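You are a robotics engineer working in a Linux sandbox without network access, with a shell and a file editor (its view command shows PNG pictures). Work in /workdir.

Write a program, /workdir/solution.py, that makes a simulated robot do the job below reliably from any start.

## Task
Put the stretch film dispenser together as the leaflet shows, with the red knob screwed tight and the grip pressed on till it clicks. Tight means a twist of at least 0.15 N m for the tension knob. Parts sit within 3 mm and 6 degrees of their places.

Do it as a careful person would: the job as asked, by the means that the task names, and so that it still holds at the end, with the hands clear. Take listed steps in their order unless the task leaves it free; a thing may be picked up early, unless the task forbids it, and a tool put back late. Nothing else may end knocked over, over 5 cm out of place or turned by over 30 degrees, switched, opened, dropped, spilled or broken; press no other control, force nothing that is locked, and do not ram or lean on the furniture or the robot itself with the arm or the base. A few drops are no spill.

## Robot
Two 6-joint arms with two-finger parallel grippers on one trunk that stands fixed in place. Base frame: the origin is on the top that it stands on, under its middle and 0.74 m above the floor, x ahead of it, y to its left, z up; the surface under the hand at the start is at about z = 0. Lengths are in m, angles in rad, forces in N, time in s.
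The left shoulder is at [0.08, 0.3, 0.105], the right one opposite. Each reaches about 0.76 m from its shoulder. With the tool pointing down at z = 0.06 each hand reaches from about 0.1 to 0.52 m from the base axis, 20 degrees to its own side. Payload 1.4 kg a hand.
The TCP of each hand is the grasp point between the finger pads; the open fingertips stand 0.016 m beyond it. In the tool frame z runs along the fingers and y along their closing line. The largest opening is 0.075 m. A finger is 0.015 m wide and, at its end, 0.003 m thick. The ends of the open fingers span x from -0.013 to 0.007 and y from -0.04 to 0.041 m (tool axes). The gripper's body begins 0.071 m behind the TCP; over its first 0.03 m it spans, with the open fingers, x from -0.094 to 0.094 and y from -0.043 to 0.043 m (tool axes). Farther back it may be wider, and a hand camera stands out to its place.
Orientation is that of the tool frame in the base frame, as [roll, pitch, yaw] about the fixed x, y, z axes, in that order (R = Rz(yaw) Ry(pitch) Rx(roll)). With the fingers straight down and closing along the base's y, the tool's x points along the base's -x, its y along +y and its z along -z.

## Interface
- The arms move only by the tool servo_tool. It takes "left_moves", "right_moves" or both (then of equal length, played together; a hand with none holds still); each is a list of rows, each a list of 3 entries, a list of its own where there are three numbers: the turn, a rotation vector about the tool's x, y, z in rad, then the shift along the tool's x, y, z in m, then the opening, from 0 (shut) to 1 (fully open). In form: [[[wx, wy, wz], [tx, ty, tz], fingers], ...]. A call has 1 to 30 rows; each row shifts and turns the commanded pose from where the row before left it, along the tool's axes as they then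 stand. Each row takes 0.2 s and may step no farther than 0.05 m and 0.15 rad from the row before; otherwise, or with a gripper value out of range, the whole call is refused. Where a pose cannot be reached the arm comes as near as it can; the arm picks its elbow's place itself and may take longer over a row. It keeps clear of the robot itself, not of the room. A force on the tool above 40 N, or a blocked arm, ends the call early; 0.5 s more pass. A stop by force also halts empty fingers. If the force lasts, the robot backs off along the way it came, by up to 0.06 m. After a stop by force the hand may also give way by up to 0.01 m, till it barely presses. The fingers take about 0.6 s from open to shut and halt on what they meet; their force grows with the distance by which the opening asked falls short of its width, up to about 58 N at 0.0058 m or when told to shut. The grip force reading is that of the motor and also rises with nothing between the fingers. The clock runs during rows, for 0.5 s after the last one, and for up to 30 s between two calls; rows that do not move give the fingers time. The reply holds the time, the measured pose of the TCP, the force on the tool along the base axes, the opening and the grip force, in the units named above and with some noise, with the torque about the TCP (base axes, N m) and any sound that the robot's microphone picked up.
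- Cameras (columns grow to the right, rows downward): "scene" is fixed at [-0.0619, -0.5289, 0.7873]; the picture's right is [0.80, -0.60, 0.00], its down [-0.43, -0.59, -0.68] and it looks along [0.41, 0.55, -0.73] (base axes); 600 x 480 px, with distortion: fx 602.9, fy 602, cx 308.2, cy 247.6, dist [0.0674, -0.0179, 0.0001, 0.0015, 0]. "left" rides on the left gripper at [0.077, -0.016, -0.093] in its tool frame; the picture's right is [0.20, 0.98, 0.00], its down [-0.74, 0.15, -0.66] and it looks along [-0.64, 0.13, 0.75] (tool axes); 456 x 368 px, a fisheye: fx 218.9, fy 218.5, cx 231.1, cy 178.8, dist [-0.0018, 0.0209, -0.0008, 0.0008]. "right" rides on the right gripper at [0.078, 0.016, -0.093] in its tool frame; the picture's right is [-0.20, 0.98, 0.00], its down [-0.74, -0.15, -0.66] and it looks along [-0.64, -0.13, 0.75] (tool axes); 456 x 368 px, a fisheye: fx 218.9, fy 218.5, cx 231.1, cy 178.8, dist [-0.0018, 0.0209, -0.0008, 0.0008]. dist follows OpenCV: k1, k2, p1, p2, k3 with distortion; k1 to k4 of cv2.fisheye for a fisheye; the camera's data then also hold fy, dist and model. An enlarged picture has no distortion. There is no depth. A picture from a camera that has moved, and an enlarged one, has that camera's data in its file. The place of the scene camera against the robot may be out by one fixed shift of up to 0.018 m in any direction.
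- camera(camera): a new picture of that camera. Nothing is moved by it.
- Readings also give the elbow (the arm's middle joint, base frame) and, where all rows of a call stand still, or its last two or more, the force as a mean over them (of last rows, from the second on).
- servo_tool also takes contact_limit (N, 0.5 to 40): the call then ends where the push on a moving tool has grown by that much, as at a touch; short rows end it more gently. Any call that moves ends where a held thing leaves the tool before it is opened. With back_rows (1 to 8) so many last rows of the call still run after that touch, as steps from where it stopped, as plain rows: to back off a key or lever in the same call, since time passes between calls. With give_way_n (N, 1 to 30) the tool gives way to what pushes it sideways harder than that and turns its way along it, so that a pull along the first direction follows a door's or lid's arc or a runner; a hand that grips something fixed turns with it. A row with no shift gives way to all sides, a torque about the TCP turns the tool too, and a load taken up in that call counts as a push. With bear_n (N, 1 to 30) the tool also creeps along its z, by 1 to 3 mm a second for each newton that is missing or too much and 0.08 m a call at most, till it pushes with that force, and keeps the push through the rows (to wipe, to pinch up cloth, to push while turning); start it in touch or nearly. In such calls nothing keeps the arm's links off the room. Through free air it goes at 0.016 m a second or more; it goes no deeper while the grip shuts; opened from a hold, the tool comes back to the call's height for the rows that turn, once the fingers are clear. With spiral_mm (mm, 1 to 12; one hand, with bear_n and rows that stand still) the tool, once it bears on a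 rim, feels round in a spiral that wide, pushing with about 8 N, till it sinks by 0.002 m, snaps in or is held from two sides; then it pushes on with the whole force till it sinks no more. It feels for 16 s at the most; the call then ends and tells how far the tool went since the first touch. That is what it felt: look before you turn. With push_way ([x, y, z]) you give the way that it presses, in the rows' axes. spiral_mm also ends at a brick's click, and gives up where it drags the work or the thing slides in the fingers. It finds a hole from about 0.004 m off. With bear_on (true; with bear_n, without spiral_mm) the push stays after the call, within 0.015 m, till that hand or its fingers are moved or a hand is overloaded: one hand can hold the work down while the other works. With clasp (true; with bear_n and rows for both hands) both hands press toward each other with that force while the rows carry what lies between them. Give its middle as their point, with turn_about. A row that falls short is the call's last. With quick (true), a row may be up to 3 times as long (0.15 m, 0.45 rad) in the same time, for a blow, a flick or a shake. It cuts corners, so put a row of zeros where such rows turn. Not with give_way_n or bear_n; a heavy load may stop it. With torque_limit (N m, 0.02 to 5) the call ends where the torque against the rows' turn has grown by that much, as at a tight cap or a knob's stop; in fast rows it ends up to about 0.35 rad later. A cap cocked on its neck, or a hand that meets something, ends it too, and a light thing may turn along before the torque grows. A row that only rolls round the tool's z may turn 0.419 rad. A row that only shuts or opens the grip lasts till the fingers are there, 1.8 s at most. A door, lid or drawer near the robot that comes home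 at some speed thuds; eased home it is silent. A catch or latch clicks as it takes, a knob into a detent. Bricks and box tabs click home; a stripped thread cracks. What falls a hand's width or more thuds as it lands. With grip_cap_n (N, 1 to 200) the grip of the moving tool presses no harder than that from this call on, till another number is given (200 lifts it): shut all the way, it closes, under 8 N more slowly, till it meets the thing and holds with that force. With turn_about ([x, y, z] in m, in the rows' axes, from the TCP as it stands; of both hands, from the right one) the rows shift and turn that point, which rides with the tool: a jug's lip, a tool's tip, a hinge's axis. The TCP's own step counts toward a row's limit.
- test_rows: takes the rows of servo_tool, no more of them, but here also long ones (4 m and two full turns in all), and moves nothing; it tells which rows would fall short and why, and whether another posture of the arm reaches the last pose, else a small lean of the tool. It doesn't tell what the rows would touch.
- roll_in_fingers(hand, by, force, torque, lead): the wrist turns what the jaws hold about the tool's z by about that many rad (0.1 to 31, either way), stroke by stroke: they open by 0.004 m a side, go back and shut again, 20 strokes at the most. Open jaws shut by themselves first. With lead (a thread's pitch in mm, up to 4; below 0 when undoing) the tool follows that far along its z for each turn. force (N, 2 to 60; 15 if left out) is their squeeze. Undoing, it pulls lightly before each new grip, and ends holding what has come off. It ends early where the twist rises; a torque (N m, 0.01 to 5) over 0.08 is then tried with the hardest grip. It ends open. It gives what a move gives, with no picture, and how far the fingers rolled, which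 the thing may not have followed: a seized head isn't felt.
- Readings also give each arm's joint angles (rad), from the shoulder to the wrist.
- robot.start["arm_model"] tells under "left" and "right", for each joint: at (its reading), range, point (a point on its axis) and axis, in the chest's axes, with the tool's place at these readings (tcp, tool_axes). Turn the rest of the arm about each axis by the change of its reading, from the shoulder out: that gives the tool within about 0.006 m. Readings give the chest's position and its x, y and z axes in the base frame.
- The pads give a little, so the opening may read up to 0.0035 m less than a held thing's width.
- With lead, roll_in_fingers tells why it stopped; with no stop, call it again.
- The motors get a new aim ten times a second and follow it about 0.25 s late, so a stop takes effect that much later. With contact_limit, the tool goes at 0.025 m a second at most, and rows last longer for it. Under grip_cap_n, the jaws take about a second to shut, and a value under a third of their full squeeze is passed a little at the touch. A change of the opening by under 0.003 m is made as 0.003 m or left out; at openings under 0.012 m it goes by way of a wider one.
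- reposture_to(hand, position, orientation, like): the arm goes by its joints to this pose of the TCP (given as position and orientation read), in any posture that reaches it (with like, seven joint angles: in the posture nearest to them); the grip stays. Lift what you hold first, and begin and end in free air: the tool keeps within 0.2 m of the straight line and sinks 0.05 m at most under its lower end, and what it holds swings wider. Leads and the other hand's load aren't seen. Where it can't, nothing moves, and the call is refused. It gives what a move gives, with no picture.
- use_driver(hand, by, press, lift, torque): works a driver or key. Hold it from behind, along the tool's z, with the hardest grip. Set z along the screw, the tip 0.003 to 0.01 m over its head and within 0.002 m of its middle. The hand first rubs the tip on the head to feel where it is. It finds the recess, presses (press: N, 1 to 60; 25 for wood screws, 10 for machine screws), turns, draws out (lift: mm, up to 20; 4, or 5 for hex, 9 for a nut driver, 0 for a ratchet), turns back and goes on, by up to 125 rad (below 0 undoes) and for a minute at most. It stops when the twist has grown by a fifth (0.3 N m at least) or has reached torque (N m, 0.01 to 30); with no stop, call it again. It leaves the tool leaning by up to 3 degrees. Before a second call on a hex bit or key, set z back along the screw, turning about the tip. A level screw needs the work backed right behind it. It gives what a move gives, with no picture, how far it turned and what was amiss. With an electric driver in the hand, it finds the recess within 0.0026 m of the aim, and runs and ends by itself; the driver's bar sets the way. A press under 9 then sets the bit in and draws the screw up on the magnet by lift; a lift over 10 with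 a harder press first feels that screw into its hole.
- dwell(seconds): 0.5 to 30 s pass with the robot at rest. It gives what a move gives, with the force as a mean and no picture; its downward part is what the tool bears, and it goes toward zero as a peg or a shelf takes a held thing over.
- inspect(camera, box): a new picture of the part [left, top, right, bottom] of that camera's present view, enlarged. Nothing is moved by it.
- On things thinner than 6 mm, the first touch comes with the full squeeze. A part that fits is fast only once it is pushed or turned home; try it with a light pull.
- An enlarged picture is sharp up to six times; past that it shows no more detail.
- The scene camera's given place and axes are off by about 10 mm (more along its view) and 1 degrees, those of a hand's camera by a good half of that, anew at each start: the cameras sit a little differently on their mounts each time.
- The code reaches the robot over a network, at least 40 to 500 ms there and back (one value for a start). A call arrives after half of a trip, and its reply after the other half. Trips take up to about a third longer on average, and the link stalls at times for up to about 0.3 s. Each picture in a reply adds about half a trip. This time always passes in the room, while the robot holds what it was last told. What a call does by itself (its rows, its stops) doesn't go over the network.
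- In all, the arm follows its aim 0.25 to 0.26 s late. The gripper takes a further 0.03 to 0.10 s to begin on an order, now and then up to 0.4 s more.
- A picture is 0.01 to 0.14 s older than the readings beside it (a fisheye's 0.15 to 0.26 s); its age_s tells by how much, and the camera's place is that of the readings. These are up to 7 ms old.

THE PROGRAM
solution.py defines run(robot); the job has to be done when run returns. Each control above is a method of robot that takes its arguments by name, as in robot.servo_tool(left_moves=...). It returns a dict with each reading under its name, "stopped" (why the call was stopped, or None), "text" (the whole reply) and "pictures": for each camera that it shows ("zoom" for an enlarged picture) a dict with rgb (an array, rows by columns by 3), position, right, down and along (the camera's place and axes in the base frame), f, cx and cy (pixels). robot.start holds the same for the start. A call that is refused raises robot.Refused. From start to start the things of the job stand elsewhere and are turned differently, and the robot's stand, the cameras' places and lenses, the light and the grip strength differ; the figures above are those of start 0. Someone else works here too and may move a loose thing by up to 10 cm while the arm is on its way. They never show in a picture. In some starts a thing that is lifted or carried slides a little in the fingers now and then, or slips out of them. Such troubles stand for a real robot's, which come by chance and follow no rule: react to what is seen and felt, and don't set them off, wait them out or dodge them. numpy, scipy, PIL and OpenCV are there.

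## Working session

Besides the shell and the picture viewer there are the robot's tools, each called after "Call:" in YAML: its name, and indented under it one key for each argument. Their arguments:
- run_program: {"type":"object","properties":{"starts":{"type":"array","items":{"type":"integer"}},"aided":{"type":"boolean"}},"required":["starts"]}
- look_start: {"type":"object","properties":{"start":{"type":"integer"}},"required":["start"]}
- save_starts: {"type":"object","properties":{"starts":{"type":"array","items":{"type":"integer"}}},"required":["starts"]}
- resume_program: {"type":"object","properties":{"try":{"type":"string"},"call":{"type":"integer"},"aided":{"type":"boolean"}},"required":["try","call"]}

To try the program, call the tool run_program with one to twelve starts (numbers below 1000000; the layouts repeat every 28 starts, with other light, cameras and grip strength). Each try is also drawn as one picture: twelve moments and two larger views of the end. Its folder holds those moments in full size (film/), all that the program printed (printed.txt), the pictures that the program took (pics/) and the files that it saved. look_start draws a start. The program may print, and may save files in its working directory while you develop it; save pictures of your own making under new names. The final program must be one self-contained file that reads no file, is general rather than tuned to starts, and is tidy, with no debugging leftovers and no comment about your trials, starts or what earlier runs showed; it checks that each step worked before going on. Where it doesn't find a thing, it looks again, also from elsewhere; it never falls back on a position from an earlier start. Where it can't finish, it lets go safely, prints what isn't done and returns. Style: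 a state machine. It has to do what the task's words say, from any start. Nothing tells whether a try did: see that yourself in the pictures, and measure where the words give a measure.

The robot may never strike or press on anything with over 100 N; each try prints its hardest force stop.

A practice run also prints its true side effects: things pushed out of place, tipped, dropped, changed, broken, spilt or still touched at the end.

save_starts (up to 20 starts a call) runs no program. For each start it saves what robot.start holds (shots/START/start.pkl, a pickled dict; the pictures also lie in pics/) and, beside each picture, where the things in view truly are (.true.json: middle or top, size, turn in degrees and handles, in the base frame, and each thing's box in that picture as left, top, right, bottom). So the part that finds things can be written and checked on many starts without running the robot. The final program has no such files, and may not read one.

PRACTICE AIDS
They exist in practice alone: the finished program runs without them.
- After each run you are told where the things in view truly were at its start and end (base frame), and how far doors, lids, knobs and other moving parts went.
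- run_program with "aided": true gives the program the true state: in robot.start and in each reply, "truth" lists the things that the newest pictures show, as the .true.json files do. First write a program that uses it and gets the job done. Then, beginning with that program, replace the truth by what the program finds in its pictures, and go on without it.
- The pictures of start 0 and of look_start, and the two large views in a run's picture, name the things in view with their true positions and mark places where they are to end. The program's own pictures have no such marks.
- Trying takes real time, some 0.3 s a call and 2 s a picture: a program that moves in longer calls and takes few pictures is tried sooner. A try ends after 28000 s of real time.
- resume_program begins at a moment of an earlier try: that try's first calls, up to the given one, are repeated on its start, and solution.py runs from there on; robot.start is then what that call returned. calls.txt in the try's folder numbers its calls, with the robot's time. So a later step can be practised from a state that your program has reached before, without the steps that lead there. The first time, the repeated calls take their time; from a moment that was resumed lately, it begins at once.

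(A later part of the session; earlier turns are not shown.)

```bash
cd /workdir && ls && wc -l src/*.py && cat src/h_job.py
```

```text
V.pkl
b_shapes0.py
bel.py
build.py
cam0.py
cl.py
creep.py
creep2.py
creep3.py
dev.py
dims.py
e1.py
e10.py
e11.py
e2.py
e3.py
e4.py
e5.py
e6.py
e7.py
e8.py
e9.py
ed.py
em.py
extra.py
fing.py
fing2.py
fn.sh
fr.py
fric.py
hooks.py
kin0.py
lg.sh
lib0.py
lib1.py
lint.py
mont.py
off1.py
ov.py
pics
plan_rand.py
plan_test.py
rod.py
runs
shots
show.py
sm.py
solution.py
sq.py
src
start0
stops.py
t1.py
t11.py
t2.py
t20.py
t21.py
t22.py
t23.py
t24.py
t25.py
t26.py
t27.py
t28.py
t29.py
t30.py
t31.py
t8.py
tr.py
v
vis0.py
  163 src/a_geom.py
  161 src/b_things.py
  201 src/c_vision.py
  214 src/d_arm.py
  121 src/e_room.py
  353 src/f_sight.py
  199 src/g_plan.py
  492 src/h_job.py
 1904 total
# ---------------------------------------------------------------- the job

MOST_STEPS, MOST_SETBACKS = 400, 20
# The twist in N m at which the knob counts as tight; the joints' friction makes up a part of the reading.
TIGHT = 0.48


class Job:
    """A state machine: each state does one step, checks it and gives the next state; a setback leads to recover.

    rise > learn_fingers > find_frame > learn_arms > survey > choose
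    choose > pick > relay > choose
    choose > pick > bring > thread > check_seat > choose
                            thread > start_knob > reach_knob > grip_knob <> turn_knob > choose
    choose > press > choose

    kind is the part that is due, arm the one at work, and spin the turn with which its load goes over the rod."""

    def __init__(self, robot):
        readings = dict(robot.start)
        self.left, self.right = self.arms = [Arm(robot, readings, side) for side in ("left", "right")]
        self.left.other, self.right.other = self.right, self.left
        self.room = Room()
        self.eyes, self.plan = Eyes(self.room), Planner(self.room, self.left, self.right)
        self.kind, self.arm, self.spin = PARTS[0], self.left, None
        self.sights, self.frame, self.tight = [], None, False
        self.troubles = (Setback, robot.Refused)

    def run(self):
        state, setbacks = self.rise, 0
        for _ in range(MOST_STEPS):
            try:
                state = state()
            except self.troubles as trouble:
                print("Setback:", trouble)
                setbacks, self.eyes.thorough = setbacks + 1, True
                state = self.recover if setbacks <= MOST_SETBACKS else None
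            if state is None:
                break
        self.finish()

    @property
    def clicked(self):
        return self.left.clicked or self.right.clicked

    @property
    def missing(self):
        """The parts whose places are not known, those that are easiest to tell first."""
        known = [*self.room.things(), self.left.load, self.right.load]
        return [kind for kind in (ROLL, KNOB, COLLAR, ORANGE_PLUG, DISC, GRIP, BLACK_PLUG) if kind not in known]

    # ---- moves

    def park(self, arm, yaw=25, reach=0.24, lean=28):
        home = arm.outstretched(yaw, reach, lean, 0.26)
        if home is None or norm(arm.tool[:3, 3] - home[:3, 3]) > 0.03:
            self.room.travel(arm, home)

    def use(self, arm):
        """Take the other arm out of this one's way."""
        if arm.other.tool[1, 3] * arm.other.outward < 0.3:
            self.park(arm.other)
        self.arm = arm

    def lookouts(self, attempt):
        """Take the hands in turn to places that overlook the board; each attempt has other places."""
        reach, yaws = ((0.26, (10, -35)), (0.32, (-55, -12, 30)), (0.22, (45, -5, -50)))[attempt]
        for arm, yaw in product(self.arms, yaws):
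            self.use(arm)
            self.room.travel(arm, arm.outstretched(yaw, reach, 15, 0.235))
            yield arm

    def watch(self, watcher, height):
        """Bring an arm's camera to where it sees the due part's rod at this height."""
        watcher.opening = FULL_OPENING
        vantage = self.plan.vantage(watcher, apply(self.room.frame, [self.kind.rod_x, 0, height]))
        if vantage is not None:
            self.room.travel(watcher, vantage)

    def look_at_rod(self):
        """Tells whether either camera finds the part that is due, and was lost after a pick, on its rod."""
        kind = self.kind
        for arm in (self.right, self.left) if self.plan.picks and kind in self.missing else ():
            self.use(arm)
            self.watch(arm, kind.rod_top)
            if self.eyes.see_fitted(arm, kind, doubtful=True) or kind is ROLL and self.eyes.see_perched(arm):
                return True
        return False

    def lift_clear(self, arm):
        """Raise the fingertips or the load over the rod that they are at; elsewhere lean and draw in if need be."""
        T = arm.tool
        low = apply(T, [TIP] if arm.load is None else apply(arm.held, arm.load.corners))[:, 2].min()
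        at_rod = self.room.frame is not None and self.room.gap(T[None, :3, 3], self.room.loose) < 0.04
        rise = max(0.035, BOARD + self.kind.rod_top + 0.02 - low) if at_rod else 0.05
        inwards = (0, 0.02, 0.05) if not at_rod else (0,) if arm.load is None else ()
        goals = [arm.aloft(pose(-inward * level(arm.bearing(T[:3, 3]))) @ T, T[2, 3] + rise) for inward in inwards]
        arm.line(next((goal for goal in goals if goal is not None), raised(T, rise)), 0.012, rest=1)

    def put_away(self, arm):
        """Set a part that is still held down in a free place."""
        if arm.load and arm.load not in self.room.fitted:
            self.lift_clear(arm)
            self.relay()

    def let_go(self, arm):
        """Free the hand; a part that is still held is first lowered till it touches something."""
        if arm.load and arm.load not in self.room.fitted:
            arm.play([arm.row(pose(arm.tool[2, :3] * -0.01))] * 25, contact_limit=6)
        arm.open(arm.opening)
        if self.room.flight(arm, arm.tool) < 0.015:
            self.lift_clear(arm)

    def check_load(self, arm):
        """Measure the held part; each new pick of it makes do with a poorer view."""
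        if not see_load(arm, max(0.35, 0.62 - 0.04 * self.plan.picks)):
            raise Setback(f"the {arm.load.name} does not sit well in the hand")

    def on_rod(self, height, aside=(0, 0, 0)):
        """The tool's pose that has the held part on its rod, with its foot at this height."""
        part = pose(aside) @ seat_of(self.kind, height) @ pose(R=rot(Z * self.spin))
        return self.room.frame @ part @ inv(self.arm.held)

    def foot(self):
        """Where the held part's foot is in the frame, counted from the foot of its rod."""
        return (inv(self.room.frame @ seat_of(self.kind, 0)) @ self.arm.tool @ self.arm.held)[:3, 3]

    def aim_at(self, mouth):
        """Hold the part just over the tip at this height, and correct its pose by what the cameras see."""
        arm, seen = self.arm, mouth < self.kind.rod_top
        for _ in range(3):
            arm.line(self.on_rod(mouth + 0.015), 0.007, rest=1)
            arm.pause()
            self.check_load(arm)
            seen |= self.eyes.line_up(arm, mouth)
            off = inv(self.on_rod(self.foot()[2]) @ arm.held) @ arm.tool @ arm.held
            if seen and norm(off[:3, 3]) < 0.004 and norm(off[:2, 2]) < 3 * DEG:
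                break
        if not seen:
            raise Setback(f"the rod for the {self.kind.name} is not seen")

    def enter(self, mouth, depth):
        """Ease the held part this far over the tip at this height; where it catches, lift it and aim anew."""
        arm = self.arm
        for attempt in range(7):
            self.aim_at(mouth)
            aim, aside = arm.aim, 0.0013 * level(attempt * 2.4) * (attempt > 1)
            for height in mouth + np.linspace(0.011, -depth, 2 + int((0.011 + depth) / 0.004)):
                arm.line(self.on_rod(height, aside), 0.003)
                for radius in (0.003, 0.005):
                    if self.foot()[2] > height + 0.004 and height < mouth - 0.006:
                        arm.wiggle(radius)
                if self.foot()[2] > height + 0.008:
                    break
            if self.foot()[2] < mouth - depth / 2:
                return
            arm.retrace(aim, 0.005)
        raise Setback(f"the {self.kind.name} does not go onto its rod")

    def lower(self, end):
        """Lower the held part along its rod, which may guide it a little aside; tells whether it got to this height."""
        arm, start = self.arm, self.foot()[2]
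        for height in np.linspace(start, end, 2 + int((start - end) / 0.015))[1:]:
            aim = arm.aim
            arm.line(self.on_rod(height, np.clip(self.foot(), -0.0008, 0.0008) * [1, 1, 0]), 0.005)
            if self.foot()[2] > height + 0.009:
                arm.wiggle(0.004)
            if self.foot()[2] > height + 0.009:
                arm.retrace(aim, 0)
                return False
        return True

    def at_knob(self, yaw):
        """The tool's pose on the knob with this heading."""
        R = tool_axes(yaw, KNOB.tilt)
        return pose(self.room.knob[:3, 3] + Z * KNOB.tip - R @ TIP, R)

    def swing_round(self, goal):
        """Swing the open hand round the knob to this heading."""
        start = facing(self.arm.tool)
        yaws = np.linspace(start, goal, int(abs(goal - start) / 0.13) + 2)[1:]
        self.arm.follow([self.at_knob(yaw) for yaw in yaws], rest=1)

    def twist_knob(self, sink):
        """Turn the held knob clockwise as far as the arm can, or till it is tight; tells whether it is tight."""
        arm, knob = self.arm, self.room.knob
        start, idle = knob @ inv(arm.held), arm.read("ft_torque")[2]

        def turned(angle):
            return raised(spun(start, knob[:3, 3], -angle), -sink * min(1, 4 * angle))

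        def angle_now():
            return -heading((arm.tool @ inv(start))[:3, 0])

        most = 0
        while most < 120 * DEG and arm.slack(turned(most + DEG)) > 0.075:
            most += DEG
        stroke = [turned(angle) for angle in np.linspace(0, most, int(most / 0.13) + 2)[1:]]
        free = arm.follow(stroke, rest=2, torque_limit=0.3)
        torque = arm.read("ft_torque")[2] - idle
        for step in range(16 if torque > 0.2 or not free else 0):
            if torque > TIGHT or angle_now() > most + DEG or (step > 4 and torque < 0.15):
                break
            arm.line(turned(angle_now() + 3 * DEG), rest=2)
            torque = arm.read("ft_torque")[2] - idle
        self.room.knob = spun(knob, knob[:3, 3], -angle_now())
        return torque > TIGHT

    # ---- states

    def rise(self):
        """Raise both hands over the things."""
        for arm in self.arms:
            start = arm.tool
            for height, lean in ((0.17, 13), (0.24, 24)):
                arm.line(pose([start[0, 3], start[1, 3], height], tool_axes(0, lean * DEG)))
        return self.learn_fingers

    def learn_fingers(self):
        """See where the fingertips truly are in each hand's picture, against another background if need be."""
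        for arm in self.arms:
            for yaw, reach, lean in ((25, 0.24, 28), (0, 0.27, 35), (45, 0.24, 45), (-20, 0.22, 25), (10, 0.3, 55)):
                self.park(arm, yaw, reach, lean)
                if see_fingers(arm):
                    break
            else:
                raise Setback(f"the {arm.side} fingers were not made out")
        return self.find_frame

    def find_frame(self):
        """Look over the board till the frame is seen."""
        for attempt in range(3):
            for arm in self.lookouts(attempt):
                view = arm.look()
                for poses in sightings(view, FRAME, view.fingers):
                    fit = self.eyes.see_frame(arm, poses[0], rough=True)
                    if fit:
                        self.sights = [fit]
                        self.room.frame = calibrate(self.arms, self.sights, fit.pose)
                        self.room.floor = BOARD + ROLL.height
                        return self.learn_arms
        raise Setback("the frame was not found")

    def learn_arms(self):
        """Look at the frame from many sides, to learn how the arms truly stand."""
        room = self.room
        for arm in self.arms:
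            self.use(arm)
            target = apply(room.frame, Z * 0.05)
            poses = room.vantages(arm, target, (0.22, 0.27, 0.33), (10, 20, 30, 42), [(17, 0)], 0.045)
            been = [fit.view.joints for fit in self.sights if fit.view.arm is arm]
            seen = len(been)
            while poses and seen < 6:
                novelty = [min([norm(arm.joints(T) - joints) for joints in been], default=0) for T in poses]
                room.travel(arm, poses.pop(int(np.argmax(novelty))))
                been.append(arm.joints(arm.tool))
                fit = self.eyes.see_frame(arm, room.frame, rough=True)
                if fit and fit.pose[:3, 0] @ room.frame[:3, 0] > 0.9:
                    self.sights.append(fit)
                    room.frame, seen = calibrate(self.arms, self.sights, room.frame), seen + 1
            if seen < 4:
                raise Setback(f"the {arm.side} camera has not seen the frame often enough")
        self.frame = room.frame
        return self.survey

    def survey(self):
        """Look over the board till each part's place is known; one that left the hand may also be on its rod."""
        room = self.room
        room.floor = BOARD + (ROLL.height if ROLL in self.missing else 0.05)
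        left_at_rod = norm((self.arm.tool[:3, 3] - apply(room.frame, X * self.kind.rod_x))[:2]) < 0.06
        if left_at_rod and self.look_at_rod():
            return self.choose
        for attempt in range(3):
            for arm in self.lookouts(attempt):
                self.eyes.scan(arm, self.missing)
                if not self.missing:
                    return self.choose
            if self.look_at_rod():
                return self.choose
        raise Setback("not found: " + ", ".join(kind.name for kind in self.missing))

    def choose(self):
        """Go on with what the leaflet shows next."""
        room = self.room
        room.frame, room.floor = self.frame, BOARD
        if KNOB in room.fitted and not self.tight:
            return self.reach_knob
        if GRIP in room.fitted:
            return None if self.clicked else self.press
        due = next(kind for kind in PARTS if kind not in room.fitted)
        if due is not self.kind:
            self.kind, self.plan.picks = due, 0
        return self.survey if self.missing else self.pick

    def pick(self):
        """Take the part that is due, or one that is in its way, after two looks at it from close by."""
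        room, eyes = self.room, self.eyes
        kind, arm, T, held, span, opening = self.plan.pick(self.kind)
        perched, over = room.is_perched(kind), overlook(arm, kind, T @ inv(held), T)
        self.use(arm)
        room.travel(arm, over)
        for first in (True, False):
            if not eyes.see_again(arm, kind):
                eyes.mistakes.append((kind, room.middle(kind)))
                arm.line(over, rest=1)
                eyes.scan(arm, [kind])
                raise Setback(f"the {kind.name} was not seen where it had been")
            change = untwist(inv(T) @ room.loose[kind])
            if norm(change[:3]) > 0.015 or norm(change[3:] / [1, 1, 3]) > 0.17:
                return self.choose
            T = room.loose[kind]
            if first:
                eyes.see_neighbours(arm, kind)
                if room.clearance(arm, T @ inv(held), opening, [kind]) < 0:
                    raise Setback(f"there is too little room round the {kind.name}")
                arm.line(hover(kind, T @ inv(held), T, 0.008), 0.012, rest=1)
        arm.come_down(T @ inv(held))
        arm.held = inv(arm.tool) @ T
        del room.loose[kind]
        arm.shut(kind, span)
        if perched:
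            self.lift_clear(arm)
        else:
            arm.line(raised(arm.tool, 0.035), 0.008, rest=1)
        self.check_load(arm)
        due = kind is self.kind and arm is self.plan.fitter(kind) and kind.ready(T)
        self.spin = self.plan.fitting_spin(arm, kind, arm.held) if due else None
        return self.relay if self.spin is None else self.bring

    def relay(self):
        """Set the held part down where, and how, it can be taken better."""
        arm, kind = self.arm, self.arm.load
        self.use(arm)
        lift = 0.05 if kind is ROLL else 0.04
        T = self.plan.place(arm, lift)
        self.room.travel(arm, raised(T, lift) @ inv(arm.held))
        see_load(arm)
        arm.line(raised(T, 0.008) @ inv(arm.held), 0.008)
        arm.line(raised(T, -0.003) @ inv(arm.held), 0.004)
        arm.open(kind.opening)
        arm.line(hover(kind, arm.tool, T, 0.015), 0.012, rest=1)
        rest = T if kind is GRIP else pose(apply(T, kind.middle) * [1, 1, 0]) @ kind.resting(0)
        if not self.eyes.see_loose(arm, kind, [rest]):
            self.eyes.scan(arm, [kind])
        return self.choose

    def bring(self):
        """Carry a tall part to beside its rod, and see there that it has not slid down so far as to hit the tip."""
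        arm, kind, room = self.arm, self.kind, self.room
        self.use(arm)
        over = self.on_rod(kind.rod_top + 0.03)
        side = heading(arm.tool[:3, 3] - over[:3, 3])
        beside = [pose(0.06 * level(side + turn * DEG)) @ over for turn in (0, 40, -40, 80, -80, 120, -120)]
        beside = [T for T in beside if room.flight(arm, T) > 0.025]
        if kind.height > 0.05 and beside:
            room.travel(arm, beside[0])
            self.check_load(arm)
            self.spin = self.plan.fitting_spin(arm, kind, arm.held)
        return self.relay if self.spin is None else self.thread

    def thread(self):
        """Lower the part over its rod as far as the hand can follow it, and let it go."""
        arm, kind, room, top = self.arm, self.kind, self.room, self.kind.rod_top
        self.left.clicked = self.right.clicked = False
        room.travel(arm, self.on_rod(top + 0.03))
        self.watch(arm.other, top + 0.015)
        self.check_load(arm)
        self.enter(top, 0.008 if kind is KNOB else 0.013)
        if kind is KNOB:
            return self.start_knob
        if kind is ROLL:
            self.lower(BLACK_PLUG.seat + BLACK_PLUG.height + 0.03)
            self.enter(BLACK_PLUG.seat + BLACK_PLUG.height, 0.015)
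        end = self.foot()[2]
        while end > kind.seat and room.clearance(arm, self.on_rod(end - MM), kind.opening, room.fitted) > 0.007:
            end -= MM
        if not self.lower(end) and self.foot()[2] > top - 0.02:
            raise Setback(f"the {kind.name} sticks on its rod")
        arm.open(kind.opening)
        if kind is GRIP:
            arm.line(self.on_rod(top + 0.03), 0.012, rest=1)
        else:
            self.lift_clear(arm)
        return self.check_seat

    def check_seat(self):
        """See that the part has come to rest in its place."""
        if not any(self.eyes.see_fitted(arm, self.kind) for arm in (self.arm.other, self.arm)):
            raise Setback(f"the {self.kind.name} is not seen in its place")
        return self.choose

    def start_knob(self):
        """Give the knob its first turn, so that the thread takes it."""
        arm = self.arm
        self.room.knob = self.on_rod(self.foot()[2]) @ arm.held
        self.room.fitted.append(KNOB)
        self.twist_knob(0.003)
        arm.open(KNOB.opening)
        self.lift_clear(arm)
        return self.reach_knob

    def reach_knob(self):
        """See the knob on the spindle, and put the open fingers round it."""
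        arm, room = self.plan.fitter(KNOB), self.room
        self.use(arm)
        arm.opening = KNOB.opening
        for turn in (0, 0.5, -0.5):
            yaw = arm.bearing(room.knob[:3, 3]) + turn
            room.travel(arm, arm.aloft(self.at_knob(yaw), self.at_knob(yaw)[2, 3] + 0.035))
            if self.eyes.see_knob(arm):
                arm.line(self.at_knob(yaw), 0.008)
                return self.grip_knob
        room.fitted.remove(KNOB)
        raise Setback("the knob is not on the spindle")

    def grip_knob(self):
        """Go back round the knob as far as the arm can, and take it by two flats."""
        arm, room = self.arm, self.room
        yaws = arm.bearing(room.knob[:3, 3]) + np.arange(-70, 71) * DEG
        farthest = max((yaw for yaw in yaws if arm.slack(self.at_knob(yaw)) > 0.07), default=facing(arm.tool))
        self.swing_round(farthest)
        self.eyes.see_knob(arm)
        past_flat = (farthest - heading(room.knob[:3, 0]) + 4 * DEG) % (60 * DEG) - 4 * DEG
        yaw = farthest - max(past_flat, 0)
        self.swing_round(yaw)
        arm.held = inv(self.at_knob(yaw)) @ room.knob
        arm.shut(KNOB, KNOB.width)
        return self.turn_knob

    def turn_knob(self):
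        """Make one stroke; when the knob is tight, see that it is also down."""
        arm = self.arm
        tight = self.twist_knob(0.0005)
        arm.open(KNOB.opening)
        if not tight:
            return self.grip_knob
        self.eyes.see_knob(arm)
        self.lift_clear(arm)
        if (inv(self.room.frame) @ self.room.knob)[2, 3] > KNOB.seat + 0.004:
            raise Setback("the knob sticks before it is down")
        self.tight = True
        return self.choose

    def press(self):
        """Push the rubber grip down with the shut fingertips till it clicks."""
        room, arm = self.room, self.left
        self.use(arm)
        touch = seat_of(GRIP) @ self.plan.pressing(arm)
        arm.opening = FULL_OPENING
        room.travel(arm, raised(room.frame @ touch, 0.04))
        fit = self.eyes.see_frame(arm, room.frame)
        if fit:
            room.frame = levelled(fit.pose, [POST_X, 0, POST_TOP])
        arm.open(0)
        for up in (0.015, 0.008):
            arm.line(raised(room.frame @ touch, up), 0.005)
        aim = arm.aim
        for _ in range(18):
            arm.line(raised(arm.tool, -0.005), rest=2)
            if arm.read("wrist_force")[2] > (15 if self.clicked else 33):
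                break
        arm.retrace(aim, 0.025)
        arm.open(FULL_OPENING)
        if not self.clicked:
            raise Setback("the rubber grip has not clicked")
        return self.choose

    def recover(self):
        """Get the working hand into free air and go on from what is known."""
        arm, room = self.arm, self.room
        if self.frame is None:
            return self.learn_fingers if room.frame is None else self.learn_arms
        if arm.load is KNOB and KNOB in room.fitted:
            arm.open(KNOB.opening)
        if room.flight(arm, arm.tool) < 0.015:
            self.lift_clear(arm)
        return self.relay if arm.load else self.choose

    def finish(self):
        """Set down what is still held, take the hands away and tell what is not done."""
        for step, arm in product((self.put_away, self.let_go, self.park), (self.arm, self.arm.other)):
            try:
                step(arm)
            except self.troubles as trouble:
                print("Setback:", trouble)
        undone = [f"the {kind.name} is not fitted" for kind in PARTS if kind not in self.room.fitted]
        undone += ["the knob is not tight"] * (not self.tight) + ["the grip has not clicked"] * (not self.clicked)
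        print("Not done: " + "; ".join(undone) if undone else "The dispenser is put together.")


def run(robot):
    Job(robot).run()
```

```bash
cd /workdir && cat src/f_sight.py
```

```text
# ---------------------------------------------------------------- finding things

# How far the frame may be, along and about its axes, from where an arm that is not yet calibrated expects it.
ROUGHLY = np.array([0.03, 0.03, 0.03, 0.08, 0.08, 0.2])


def on_level(view, pixels, z):
    """Where the rays through pixels meet a level plane."""
    rays = view.rays(pixels) @ view.camera[:3, :3].T
    return view.camera[:3, 3] + rays * ((z - view.camera[2, 3]) / np.minimum(rays[:, 2:], -0.02))


def sightings(view, kind, cover, thorough=False):
    """Likely places of a thing in a wide picture, best first; each is a list of poses that it may have there."""
    hidden, to_camera, found = view.mask(cover, 2), inv(view.camera), []
    for patch in patches(view, kind.tone, hidden):
        pixels = np.argwhere(patch)[:, ::-1]
        for rest in map(kind.resting, kind.rests if thorough else kind.rests[:1]):
            height = apply(rest, kind.middle)[2]
            ground = on_level(view, pixels[::1 + len(pixels) // 300], height)
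            middle = np.median(ground, axis=0)
            if not (0.0 < middle[0] < 0.58 and abs(middle[1]) < 0.7):
                continue
            along = heading(np.linalg.eigh(np.cov(ground[:, :2].T))[1][:, 1])
            turns = (0, -0.3, 0.3, np.pi / 2) if kind is FRAME or lies(rest) else (0,)
            for turn in turns:
                T = pose(middle * [1, 1, 0], rot(Z * (along + turn))) @ rest
                drawn = view.mask(bodies_of(kind.shape, to_camera @ T)) & ~hidden
                overlap = (drawn & patch).sum() / (drawn | patch).sum()
                if overlap > 0.4:
                    found.append((overlap, T))
    places = []
    for T in ranked(found):
        place = next((p for p in places if norm((apply(T, kind.middle) - apply(p[0], kind.middle))[:2]) < 0.03), None)
        if place is None:
            places.append([T])
        elif all(abs(T[2, 2] - U[2, 2]) > 0.5 for U in place):
            place.append(T)
    return places[:4]


def stands_out(view, tone, shape, T, cover, faintly):
    """Whether the picture has this tone where a shape is, clearly or else faintly."""
    bodies, free = bodies_of(shape, inv(view.camera) @ T), ~view.mask(cover, 3)
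    inner = view.mask(bodies)
    rim = view.mask(bodies, 10) & ~inner & free
    if (inner & free).sum() < 200 or rim.sum() < 50:
        return False
    if tone == "dark":
        return np.percentile(view.light[rim], 65) - np.median(view.light[inner & free]) > (0.1 if faintly else 0.25)
    return (view.strength(tone)[inner & free] > 0.15).mean() > (0.2 if faintly else 0.45)


def match(view, shape, T, axes, leeway, cover, reach, slide=None):
    """Fit a shape that is expected at T, with its leeway in `axes`; the fit's pose is in the base frame.

    With slide, the shape is first moved along the level, by up to that angle of view, onto a patch of its tone."""
    local, expected = moved(shape, inv(axes) @ T), inv(view.camera) @ axes
    start = expected
    if slide:
        slid = slide_onto(view, local, shape[0][0], expected, cover, slide)[:3, 3]
        up = expected[:3, 2]
        start = pose(slid * (expected[:3, 3] @ up) / (slid @ up), expected[:3, :3])
    fit = fit_outline(view, local, expected, leeway, cover, start, reach)
    return fit._replace(pose=view.camera @ fit.pose @ inv(axes) @ T)


def lay_plate(view, T, cover):
    """The pose near T in which the frame's plate reaches, to all sides, as far as the blue patch there does."""
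    to_camera, ways = inv(view.camera) @ T, np.array([level(angle * DEG)[:2] for angle in np.arange(0, 360, 7.5)]).T
    expected = view.mask([apply(to_camera, FRAME.corners)], 20)
    patch = max(patches(view, "blue", view.mask(cover)), key=lambda patch: (patch & expected).sum(), default=expected)
    pixels = np.argwhere(patch)[:, ::-1]
    ends, reaches = pixels[(pixels @ ways).argmax(axis=0)], (pixels @ ways).max(axis=0)
    free = view.shows(ends, view.mask(cover, 3))

    def misfits(x):
        beyond = (view.project(apply(to_camera @ twist(x), FRAME.corners)) @ ways).max(axis=0) - reaches
        return np.r_[np.where(free, beyond, np.minimum(beyond, 0)) / 4, x / ROUGHLY]

    return T @ twist(least_squares(misfits, np.zeros(6), loss="soft_l1", x_scale=ROUGHLY).x)


def match_resting(view, kind, poses, cover, thorough, doubt):
    """Fit a loose part that rests near one of these poses; None if it is not there.

    A thorough search also tries every other way in which it may have come to rest there.
    doubt gives, for a pose, what is to be taken off a fit's support."""
    def trials(poses, lean, handicap):
        for T, slide in product(poses, (0.2, None)):
            leeway = [0.03, 0.03, 0.005, lean, lean, 0.3]
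            fit = match(view, kind.shape, T, pose(apply(T, kind.middle)), leeway, cover, 0.04, slide)
            lowest, askew = apply(fit.pose, kind.corners)[:, 2].min(), np.abs(kind.rests - lean_of(fit.pose)).min()
            merit = fit.support - handicap - doubt(fit.pose) - 0.06 * (not kind.ready(fit.pose))
            merit -= 0.3 * max(0, askew - 0.12) + ((lowest - np.clip(lowest, 0, BOARD)) / 0.03) ** 2
            likely = merit > 0.58 and fit.points > 40
            if likely and stands_out(view, kind.tone, kind.shape, fit.pose, cover, faintly=merit > 0.73):
                yield merit, fit

    def turned(T, angles):
        return [spun(T, apply(T, kind.middle), angle * DEG) for angle in angles]

    turns = (0, 180) if kind is GRIP else kind.turns
    found = list(trials([U for T in poses for U in turned(kind.settled(T), turns)], 0.015, 0))
    if thorough and all(merit < 0.75 for merit, _ in found):
        rests = [pose(apply(poses[0], kind.middle) * [1, 1, 0]) @ kind.resting(lean) for lean in kind.rests]
        every = [U for T in rests for U in turned(T, range(0, 360, 30) if lies(T) else turns)]
        found += trials(poses + every, 0.1, 0.04)
    return next(iter(ranked(found)), None)


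def see_fingers(arm):
    """Find how the camera truly sits against the fingers; tells whether that worked."""
    view = arm.look(apply(arm.tool, box([0.004, -0.009], [-0.045, 0.045], [0.016, -0.01])), 0.008)
    local, expected, fits = moved(finger_shape(arm.width), pose(-TIP)), inv(arm.given_mount) @ pose(TIP), []
    for depth in (0, -0.007, 0.007, -0.014, 0.014):
        slid = slide_onto(view, local, "dark", raised(expected, depth), [], 0.12)
        fits.append(fit_outline(view, local, expected, [0.008] * 6, [], pose(slid[:3, 3], expected[:3, :3]), 0.03))
    best = best_of(fits)
    if best.support > 0.7:
        arm.mount = arm.finger_mount = pose(TIP) @ inv(best.pose)
    return best.support > 0.7


def see_load(arm, least_support=0.58):
    """Measure how the part sits in the fingers, in which it may have slid and swung; tells whether it was seen."""
    kind, T, tip, across = arm.load, arm.tool @ arm.held, apply(arm.tool, TIP), arm.tool[:3, 1]
    slid = [raised(turn_about(tip, rot(across * swung * DEG)) @ T, -down * MM)
            for down in (0, 8, 16, 24, 32) for swung in (0, -14, 14)]
    best, leeway = None, [0.008, 0.002, 0.008, 0.015, 0.12, 0.015]
    for guesses in ([T], slid):
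        view = arm.look(np.vstack([apply(U, kind.corners) for U in guesses]), 0.008)
        if view is None or abs(arm.width - arm.span) > 0.008:
            return False
        for U, reach in product(guesses, (0.025, 0.08)):
            fit = match(view, arm.load_shape, U, view.tool @ pose(TIP), leeway, view.fingers, reach)
            if best is None or fit.support > best.support + 0.05 * (U is not T):
                best = fit
        if best.support > 0.75:
            break
    if best.support > least_support:
        arm.held = inv(arm.tool) @ best.pose
    return best.support > least_support


def calibrate(arms, fits, frame):
    """Set the joints' offsets and the cameras' mounts so that all fits of the frame agree; gives its pose."""
    sights = [(arms.index(fit.view.arm), fit.view.joints, inv(fit.view.camera) @ fit.pose) for fit in fits]

    def unpack(x):
        errors = x[3:].reshape(len(arms), 9)
        mounts = [turn_about(TIP, rot(error[6:])) @ arm.finger_mount for arm, error in zip(arms, errors)]
        return pose([x[0], x[1], BOARD], rot(Z * x[2])), errors[:, :6], mounts

    def misfits(x):
        T, offsets, mounts = unpack(x)
        return np.array([untwist(inv(T) @ arms[k].chain.forward(joints + offsets[k]) @ mounts[k] @ seen)
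                         for k, joints, seen in sights]) / ([0.0015] * 3 + [0.006] * 3)

    spread = np.r_[[10] * 3, ([0.04] * 6 + [0.008] * 3) * len(arms)]
    x = np.r_[frame[:2, 3], heading(frame[:3, 0]), np.zeros(9 * len(arms))]
    x = least_squares(lambda x: np.r_[misfits(x).ravel(), x / spread], x, loss="soft_l1", f_scale=2, x_scale=0.01).x
    frame, offsets, mounts = unpack(x)
    for arm, offset, mount in zip(arms, offsets, mounts):
        arm.offsets, arm.mount = offset, mount
    return frame


class Eyes:
    """Measures things with the hands' cameras and notes them in the room.

    thorough also allows for fallen parts; mistakes lists the parts that turned out not to be there, with their places."""

    def __init__(self, room):
        self.room, self.thorough, self.mistakes = room, False, []

    def cover(self, view, kind=None, T=None):
        """What may hide a thing at T, or else all that is known, as bodies in the camera's axes."""
        def in_front(points, by):
            eye = view.camera[:2, 3]
            return T is None or norm(points[..., :2] - eye).min() < norm(apply(T, kind.middle)[:2] - eye) - by

        bodies = [body for other, U in self.room.loose.items() if other is not kind
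                  for body in bodies_of(other.shape, U) if in_front(body, 0.02)]
        if self.room.frame is not None and kind is not FRAME:
            standing = frame_shape(self.room.fitted)[2:]
            bodies += [body for body in bodies_of(standing, self.room.frame) if in_front(body.mean(axis=0), 0.01)]
        for holder in (view.arm, view.arm.other):
            if holder.load not in (None, kind):
                bodies += bodies_of(holder.load.shape, holder.tool @ holder.held)
        return view.fingers + [apply(inv(view.camera), body) for body in bodies]

    def see_frame(self, arm, T, rough=False, behind=()):
        """Fit the frame, which stands near T, maybe behind some bodies; None if it is not seen well."""
        shape = frame_shape(self.room.fitted)
        view = arm.look(np.vstack(bodies_of(shape, T))[::5], 0.035 if rough else 0.008)
        if view is None:
            return None
        cover = self.cover(view, FRAME, T) + [apply(inv(view.camera), body) for body in behind]
        if rough:
            starts = [lay_plate(view, U, cover) for U in (T, T @ pose(R=rot(Z * np.pi)))]
            fit = best_of(match(view, shape, U, U, ROUGHLY, cover, reach) for U in starts for reach in (0.04, 0.09))
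            return fit if fit.support > 0.7 and fit.points > 80 else None
        leeway = [0.005, 0.005, 0.005, 0.012, 0.012, 0.02]
        fit = best_of(match(view, shape, T, T, leeway, cover, reach) for reach in (0.02, 0.05, 0.09))
        return fit if fit.points > 45 and fit.support > (0.6 if fit.points > 80 else 0.7) else None

    def see_rod(self, arm):
        """Fit the bare part of the held part's rod alone; None if it is not seen well."""
        kind, T = arm.load, self.room.frame
        shape = [(tone, body) for tone, body in frame_shape(self.room.fitted)
                 if tone == "steel" and body[0, 0] * kind.rod_x > 0]
        view = arm.look(np.vstack(bodies_of(shape, T)), 0.012) if shape else None
        if view is None:
            return None
        tip, cover = T @ seat_of(kind, kind.rod_top), self.cover(view, FRAME, T)
        across = unit(np.cross(tip[:3, 3] - view.camera[:3, 3], Z))
        shifts = [pose(across * shift) for shift in np.arange(-9, 9.1, 1.5) * MM]
        fit = best_of(match(view, shape, S @ T, S @ tip, [0.003] * 3 + [0.01, 0.01, 0.001], cover, 0.015)
                      for S in shifts)
        return fit if fit.support > 0.68 and fit.points > 30 else None

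    def see_loose(self, arm, kind, poses, wary=False):
        """Measure a part that rests near one of these poses, off its rod; tells whether it was there.

        A wary look asks the more of a fit, the more of the part is hidden and the oftener its place has misled."""
        view = arm.look(apply(poses[0], kind.corners), 0.015)
        if view is None:
            return False
        cover = self.cover(view, kind, poses[0])
        hidden = view.mask(cover, 3)

        def doubt(T):
            shown = view.shows(view.project(apply(inv(view.camera) @ T, kind.corners)), hidden).mean()
            misled = sum(other is kind and norm(place - apply(T, kind.middle)) < 0.04 for other, place in self.mistakes)
            return wary * (0.35 * (1 - shown) + 0.08 * min(misled, 2))

        fit = match_resting(view, kind, poses, cover, self.thorough, doubt)
        if not fit or self.room.is_on_rod(kind, fit.pose):
            return False
        self.room.loose[kind] = fit.pose
        return True

    def see_again(self, arm, kind):
        """Measure anew a loose part whose place is known; tells whether it is still there."""
        room = self.room
        return self.see_perched(arm) if room.is_perched(kind) else self.see_loose(arm, kind, [room.loose[kind]])

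    def see_neighbours(self, arm, kind):
        """Measure anew the loose parts that are near this one."""
        room = self.room
        for other in list(room.loose):
            if other is not kind and norm(room.middle(other) - room.middle(kind)) < 0.15:
                self.see_again(arm, other)

    def scan(self, arm, kinds):
        """Look for parts in a wide picture from where the hand is."""
        view = arm.look()
        for kind in kinds:
            self.room.loose.pop(kind, None)
        for kind in kinds:
            for poses in sightings(view, kind, self.cover(view), self.thorough):
                if self.see_loose(arm, kind, poses, wary=self.thorough):
                    break

    def see_from_side(self, arm, T):
        """The pose in the frame of the part that an arm holds near T, as the other arm's camera sees it."""
        frame = self.see_frame(arm.other, self.room.frame)
        view = frame and arm.other.look(apply(frame.pose @ T, arm.load.corners), 0.012)
        if not view:
            return None
        expected = frame.pose @ T
        cover = view.fingers + bodies_of(finger_shape(arm.width), inv(view.camera) @ expected @ inv(arm.held))
        fit = best_of(match(view, arm.load_shape, expected, expected, [0.003] * 3 + [0.05, 0.05, 0.02], cover, reach)
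                      for reach in (0.015, 0.04))
        return inv(frame.pose) @ fit.pose if fit.support > 0.6 and fit.points > 30 else None

    def line_up(self, arm, height):
        """Measure the held part against its rod at this height; tells whether the rod was seen.

        Each of the two cameras is trusted across its line of sight."""
        fit = self.see_frame(arm, self.room.frame) or self.see_rod(arm)
        if fit:
            self.room.frame = levelled(fit.pose, seat_of(arm.load, height)[:3, 3])
        to_frame = inv(self.room.frame)
        own = to_frame @ arm.tool @ arm.held
        side = self.see_from_side(arm, own)
        if side is not None:
            lines = [unit(own[:3, 3] - (to_frame @ a.tool @ a.mount)[:3, 3]) for a in (arm, arm.other)]
            along = [np.outer(line, line) for line in lines]
            shift = [np.eye(3) - 0.97 * along[0] if fit else 0.03 * np.eye(3), np.eye(3) - 0.97 * along[1]]
            turn = [A + 0.1 * np.eye(3) for A in along]
            move = np.linalg.solve(sum(shift), shift[1] @ (side[:3, 3] - own[:3, 3]))
            lean = np.linalg.solve(sum(turn), turn[1] @ rotvec(swing(own[:3, 2], side[:3, 2])))
            arm.held = inv(to_frame @ arm.tool) @ pose(own[:3, 3] + move, rot(lean) @ own[:3, :3])
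        return bool(fit) or side is not None

    def see_seat(self, arm, kind):
        """The pose of a part's seat as this arm sees it, and whether the frame could be seen for that."""
        frame = self.see_frame(arm, self.room.frame, behind=bodies_of(kind.shape, self.room.frame @ seat_of(kind)))
        return (frame.pose if frame else self.room.frame) @ seat_of(kind), bool(frame)

    def see_fitted(self, arm, kind, doubtful=False):
        """Tells whether a part has come down its rod; if that is doubtful, it has to show clearly."""
        seat, sure = self.see_seat(arm, kind)
        view = arm.look(apply(seat, kind.corners), 0.02)
        if view is None:
            return False
        shape, cover = plain(kind.shape[-1:] if kind is ORANGE_PLUG else kind.shape), self.cover(view, kind, seat)
        leeway = [0.0007 if sure else 0.004] * 2 + [0.003, 0.01, 0.01, 0.15]
        guesses = [seat @ pose(Z * up * MM, rot(Z * turn * DEG)) for up in range(-3, 21, 3) for turn in kind.turns]
        fit = best_of(match(view, shape, T, T, leeway, cover, 0.012) for T in guesses)
        down = -0.003 < (inv(seat) @ fit.pose)[2, 3] < (0.02 if kind in (KNOB, GRIP) else 0.003)
        seen = fit.support > (0.7 if doubtful else 0.55) and fit.points > 40
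        if not (seen and down) or doubtful and not stands_out(view, kind.tone, shape, fit.pose, cover, faintly=True):
            return False
        self.room.fitted.append(kind)
        if kind is KNOB:
            self.room.knob = levelled(fit.pose, KNOB.middle)
        return True

    def see_perched(self, arm):
        """Tells whether the roll stands round the spindle on top of the black plug; it then counts as loose."""
        seat, _ = self.see_seat(arm, ROLL)
        known = self.room.loose.get(ROLL)
        guesses = [raised(seat, up * MM) for up in (0, 8, 16, 24)] if known is None else [known]
        view = arm.look(np.vstack([apply(T, ROLL.corners) for T in guesses]), 0.015)
        if view is None:
            return False
        cover, leeway = self.cover(view, ROLL, seat), [0.005, 0.005, 0.005, 0.1, 0.1, 0.1]
        fit = best_of(match(view, ROLL.shape, T, T @ pose(ROLL.middle), leeway, cover, reach)
                      for T in guesses for reach in (0.04, 0.1))
        off = (inv(seat) @ fit.pose)[:3, 3]
        perched = fit.support > 0.7 and fit.points > 40 and off[2] > 0.008 and norm(off[:2]) < 0.025
        if not (perched and stands_out(view, ROLL.tone, ROLL.shape, fit.pose, cover, faintly=False)):
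            return False
        self.room.loose[ROLL] = fit.pose
        return True

    def see_knob(self, arm):
        """Measure where the knob is on the spindle and how its lobes stand; tells whether it was seen."""
        view = arm.look(apply(self.room.knob, KNOB.corners), 0.008)
        if view is None:
            return False
        guesses = [self.room.knob @ pose(R=rot(Z * turn * DEG)) for turn in KNOB.turns]
        leeway = [0.002, 0.002, 0.003, 0.015, 0.015, 0.15]
        fit = best_of(match(view, plain(KNOB.shape), T, T, leeway, view.fingers, reach)
                      for T in guesses for reach in (0.015, 0.035))
        if fit.support > 0.55:
            self.room.knob = levelled(fit.pose, KNOB.middle)
        return fit.support > 0.55
```

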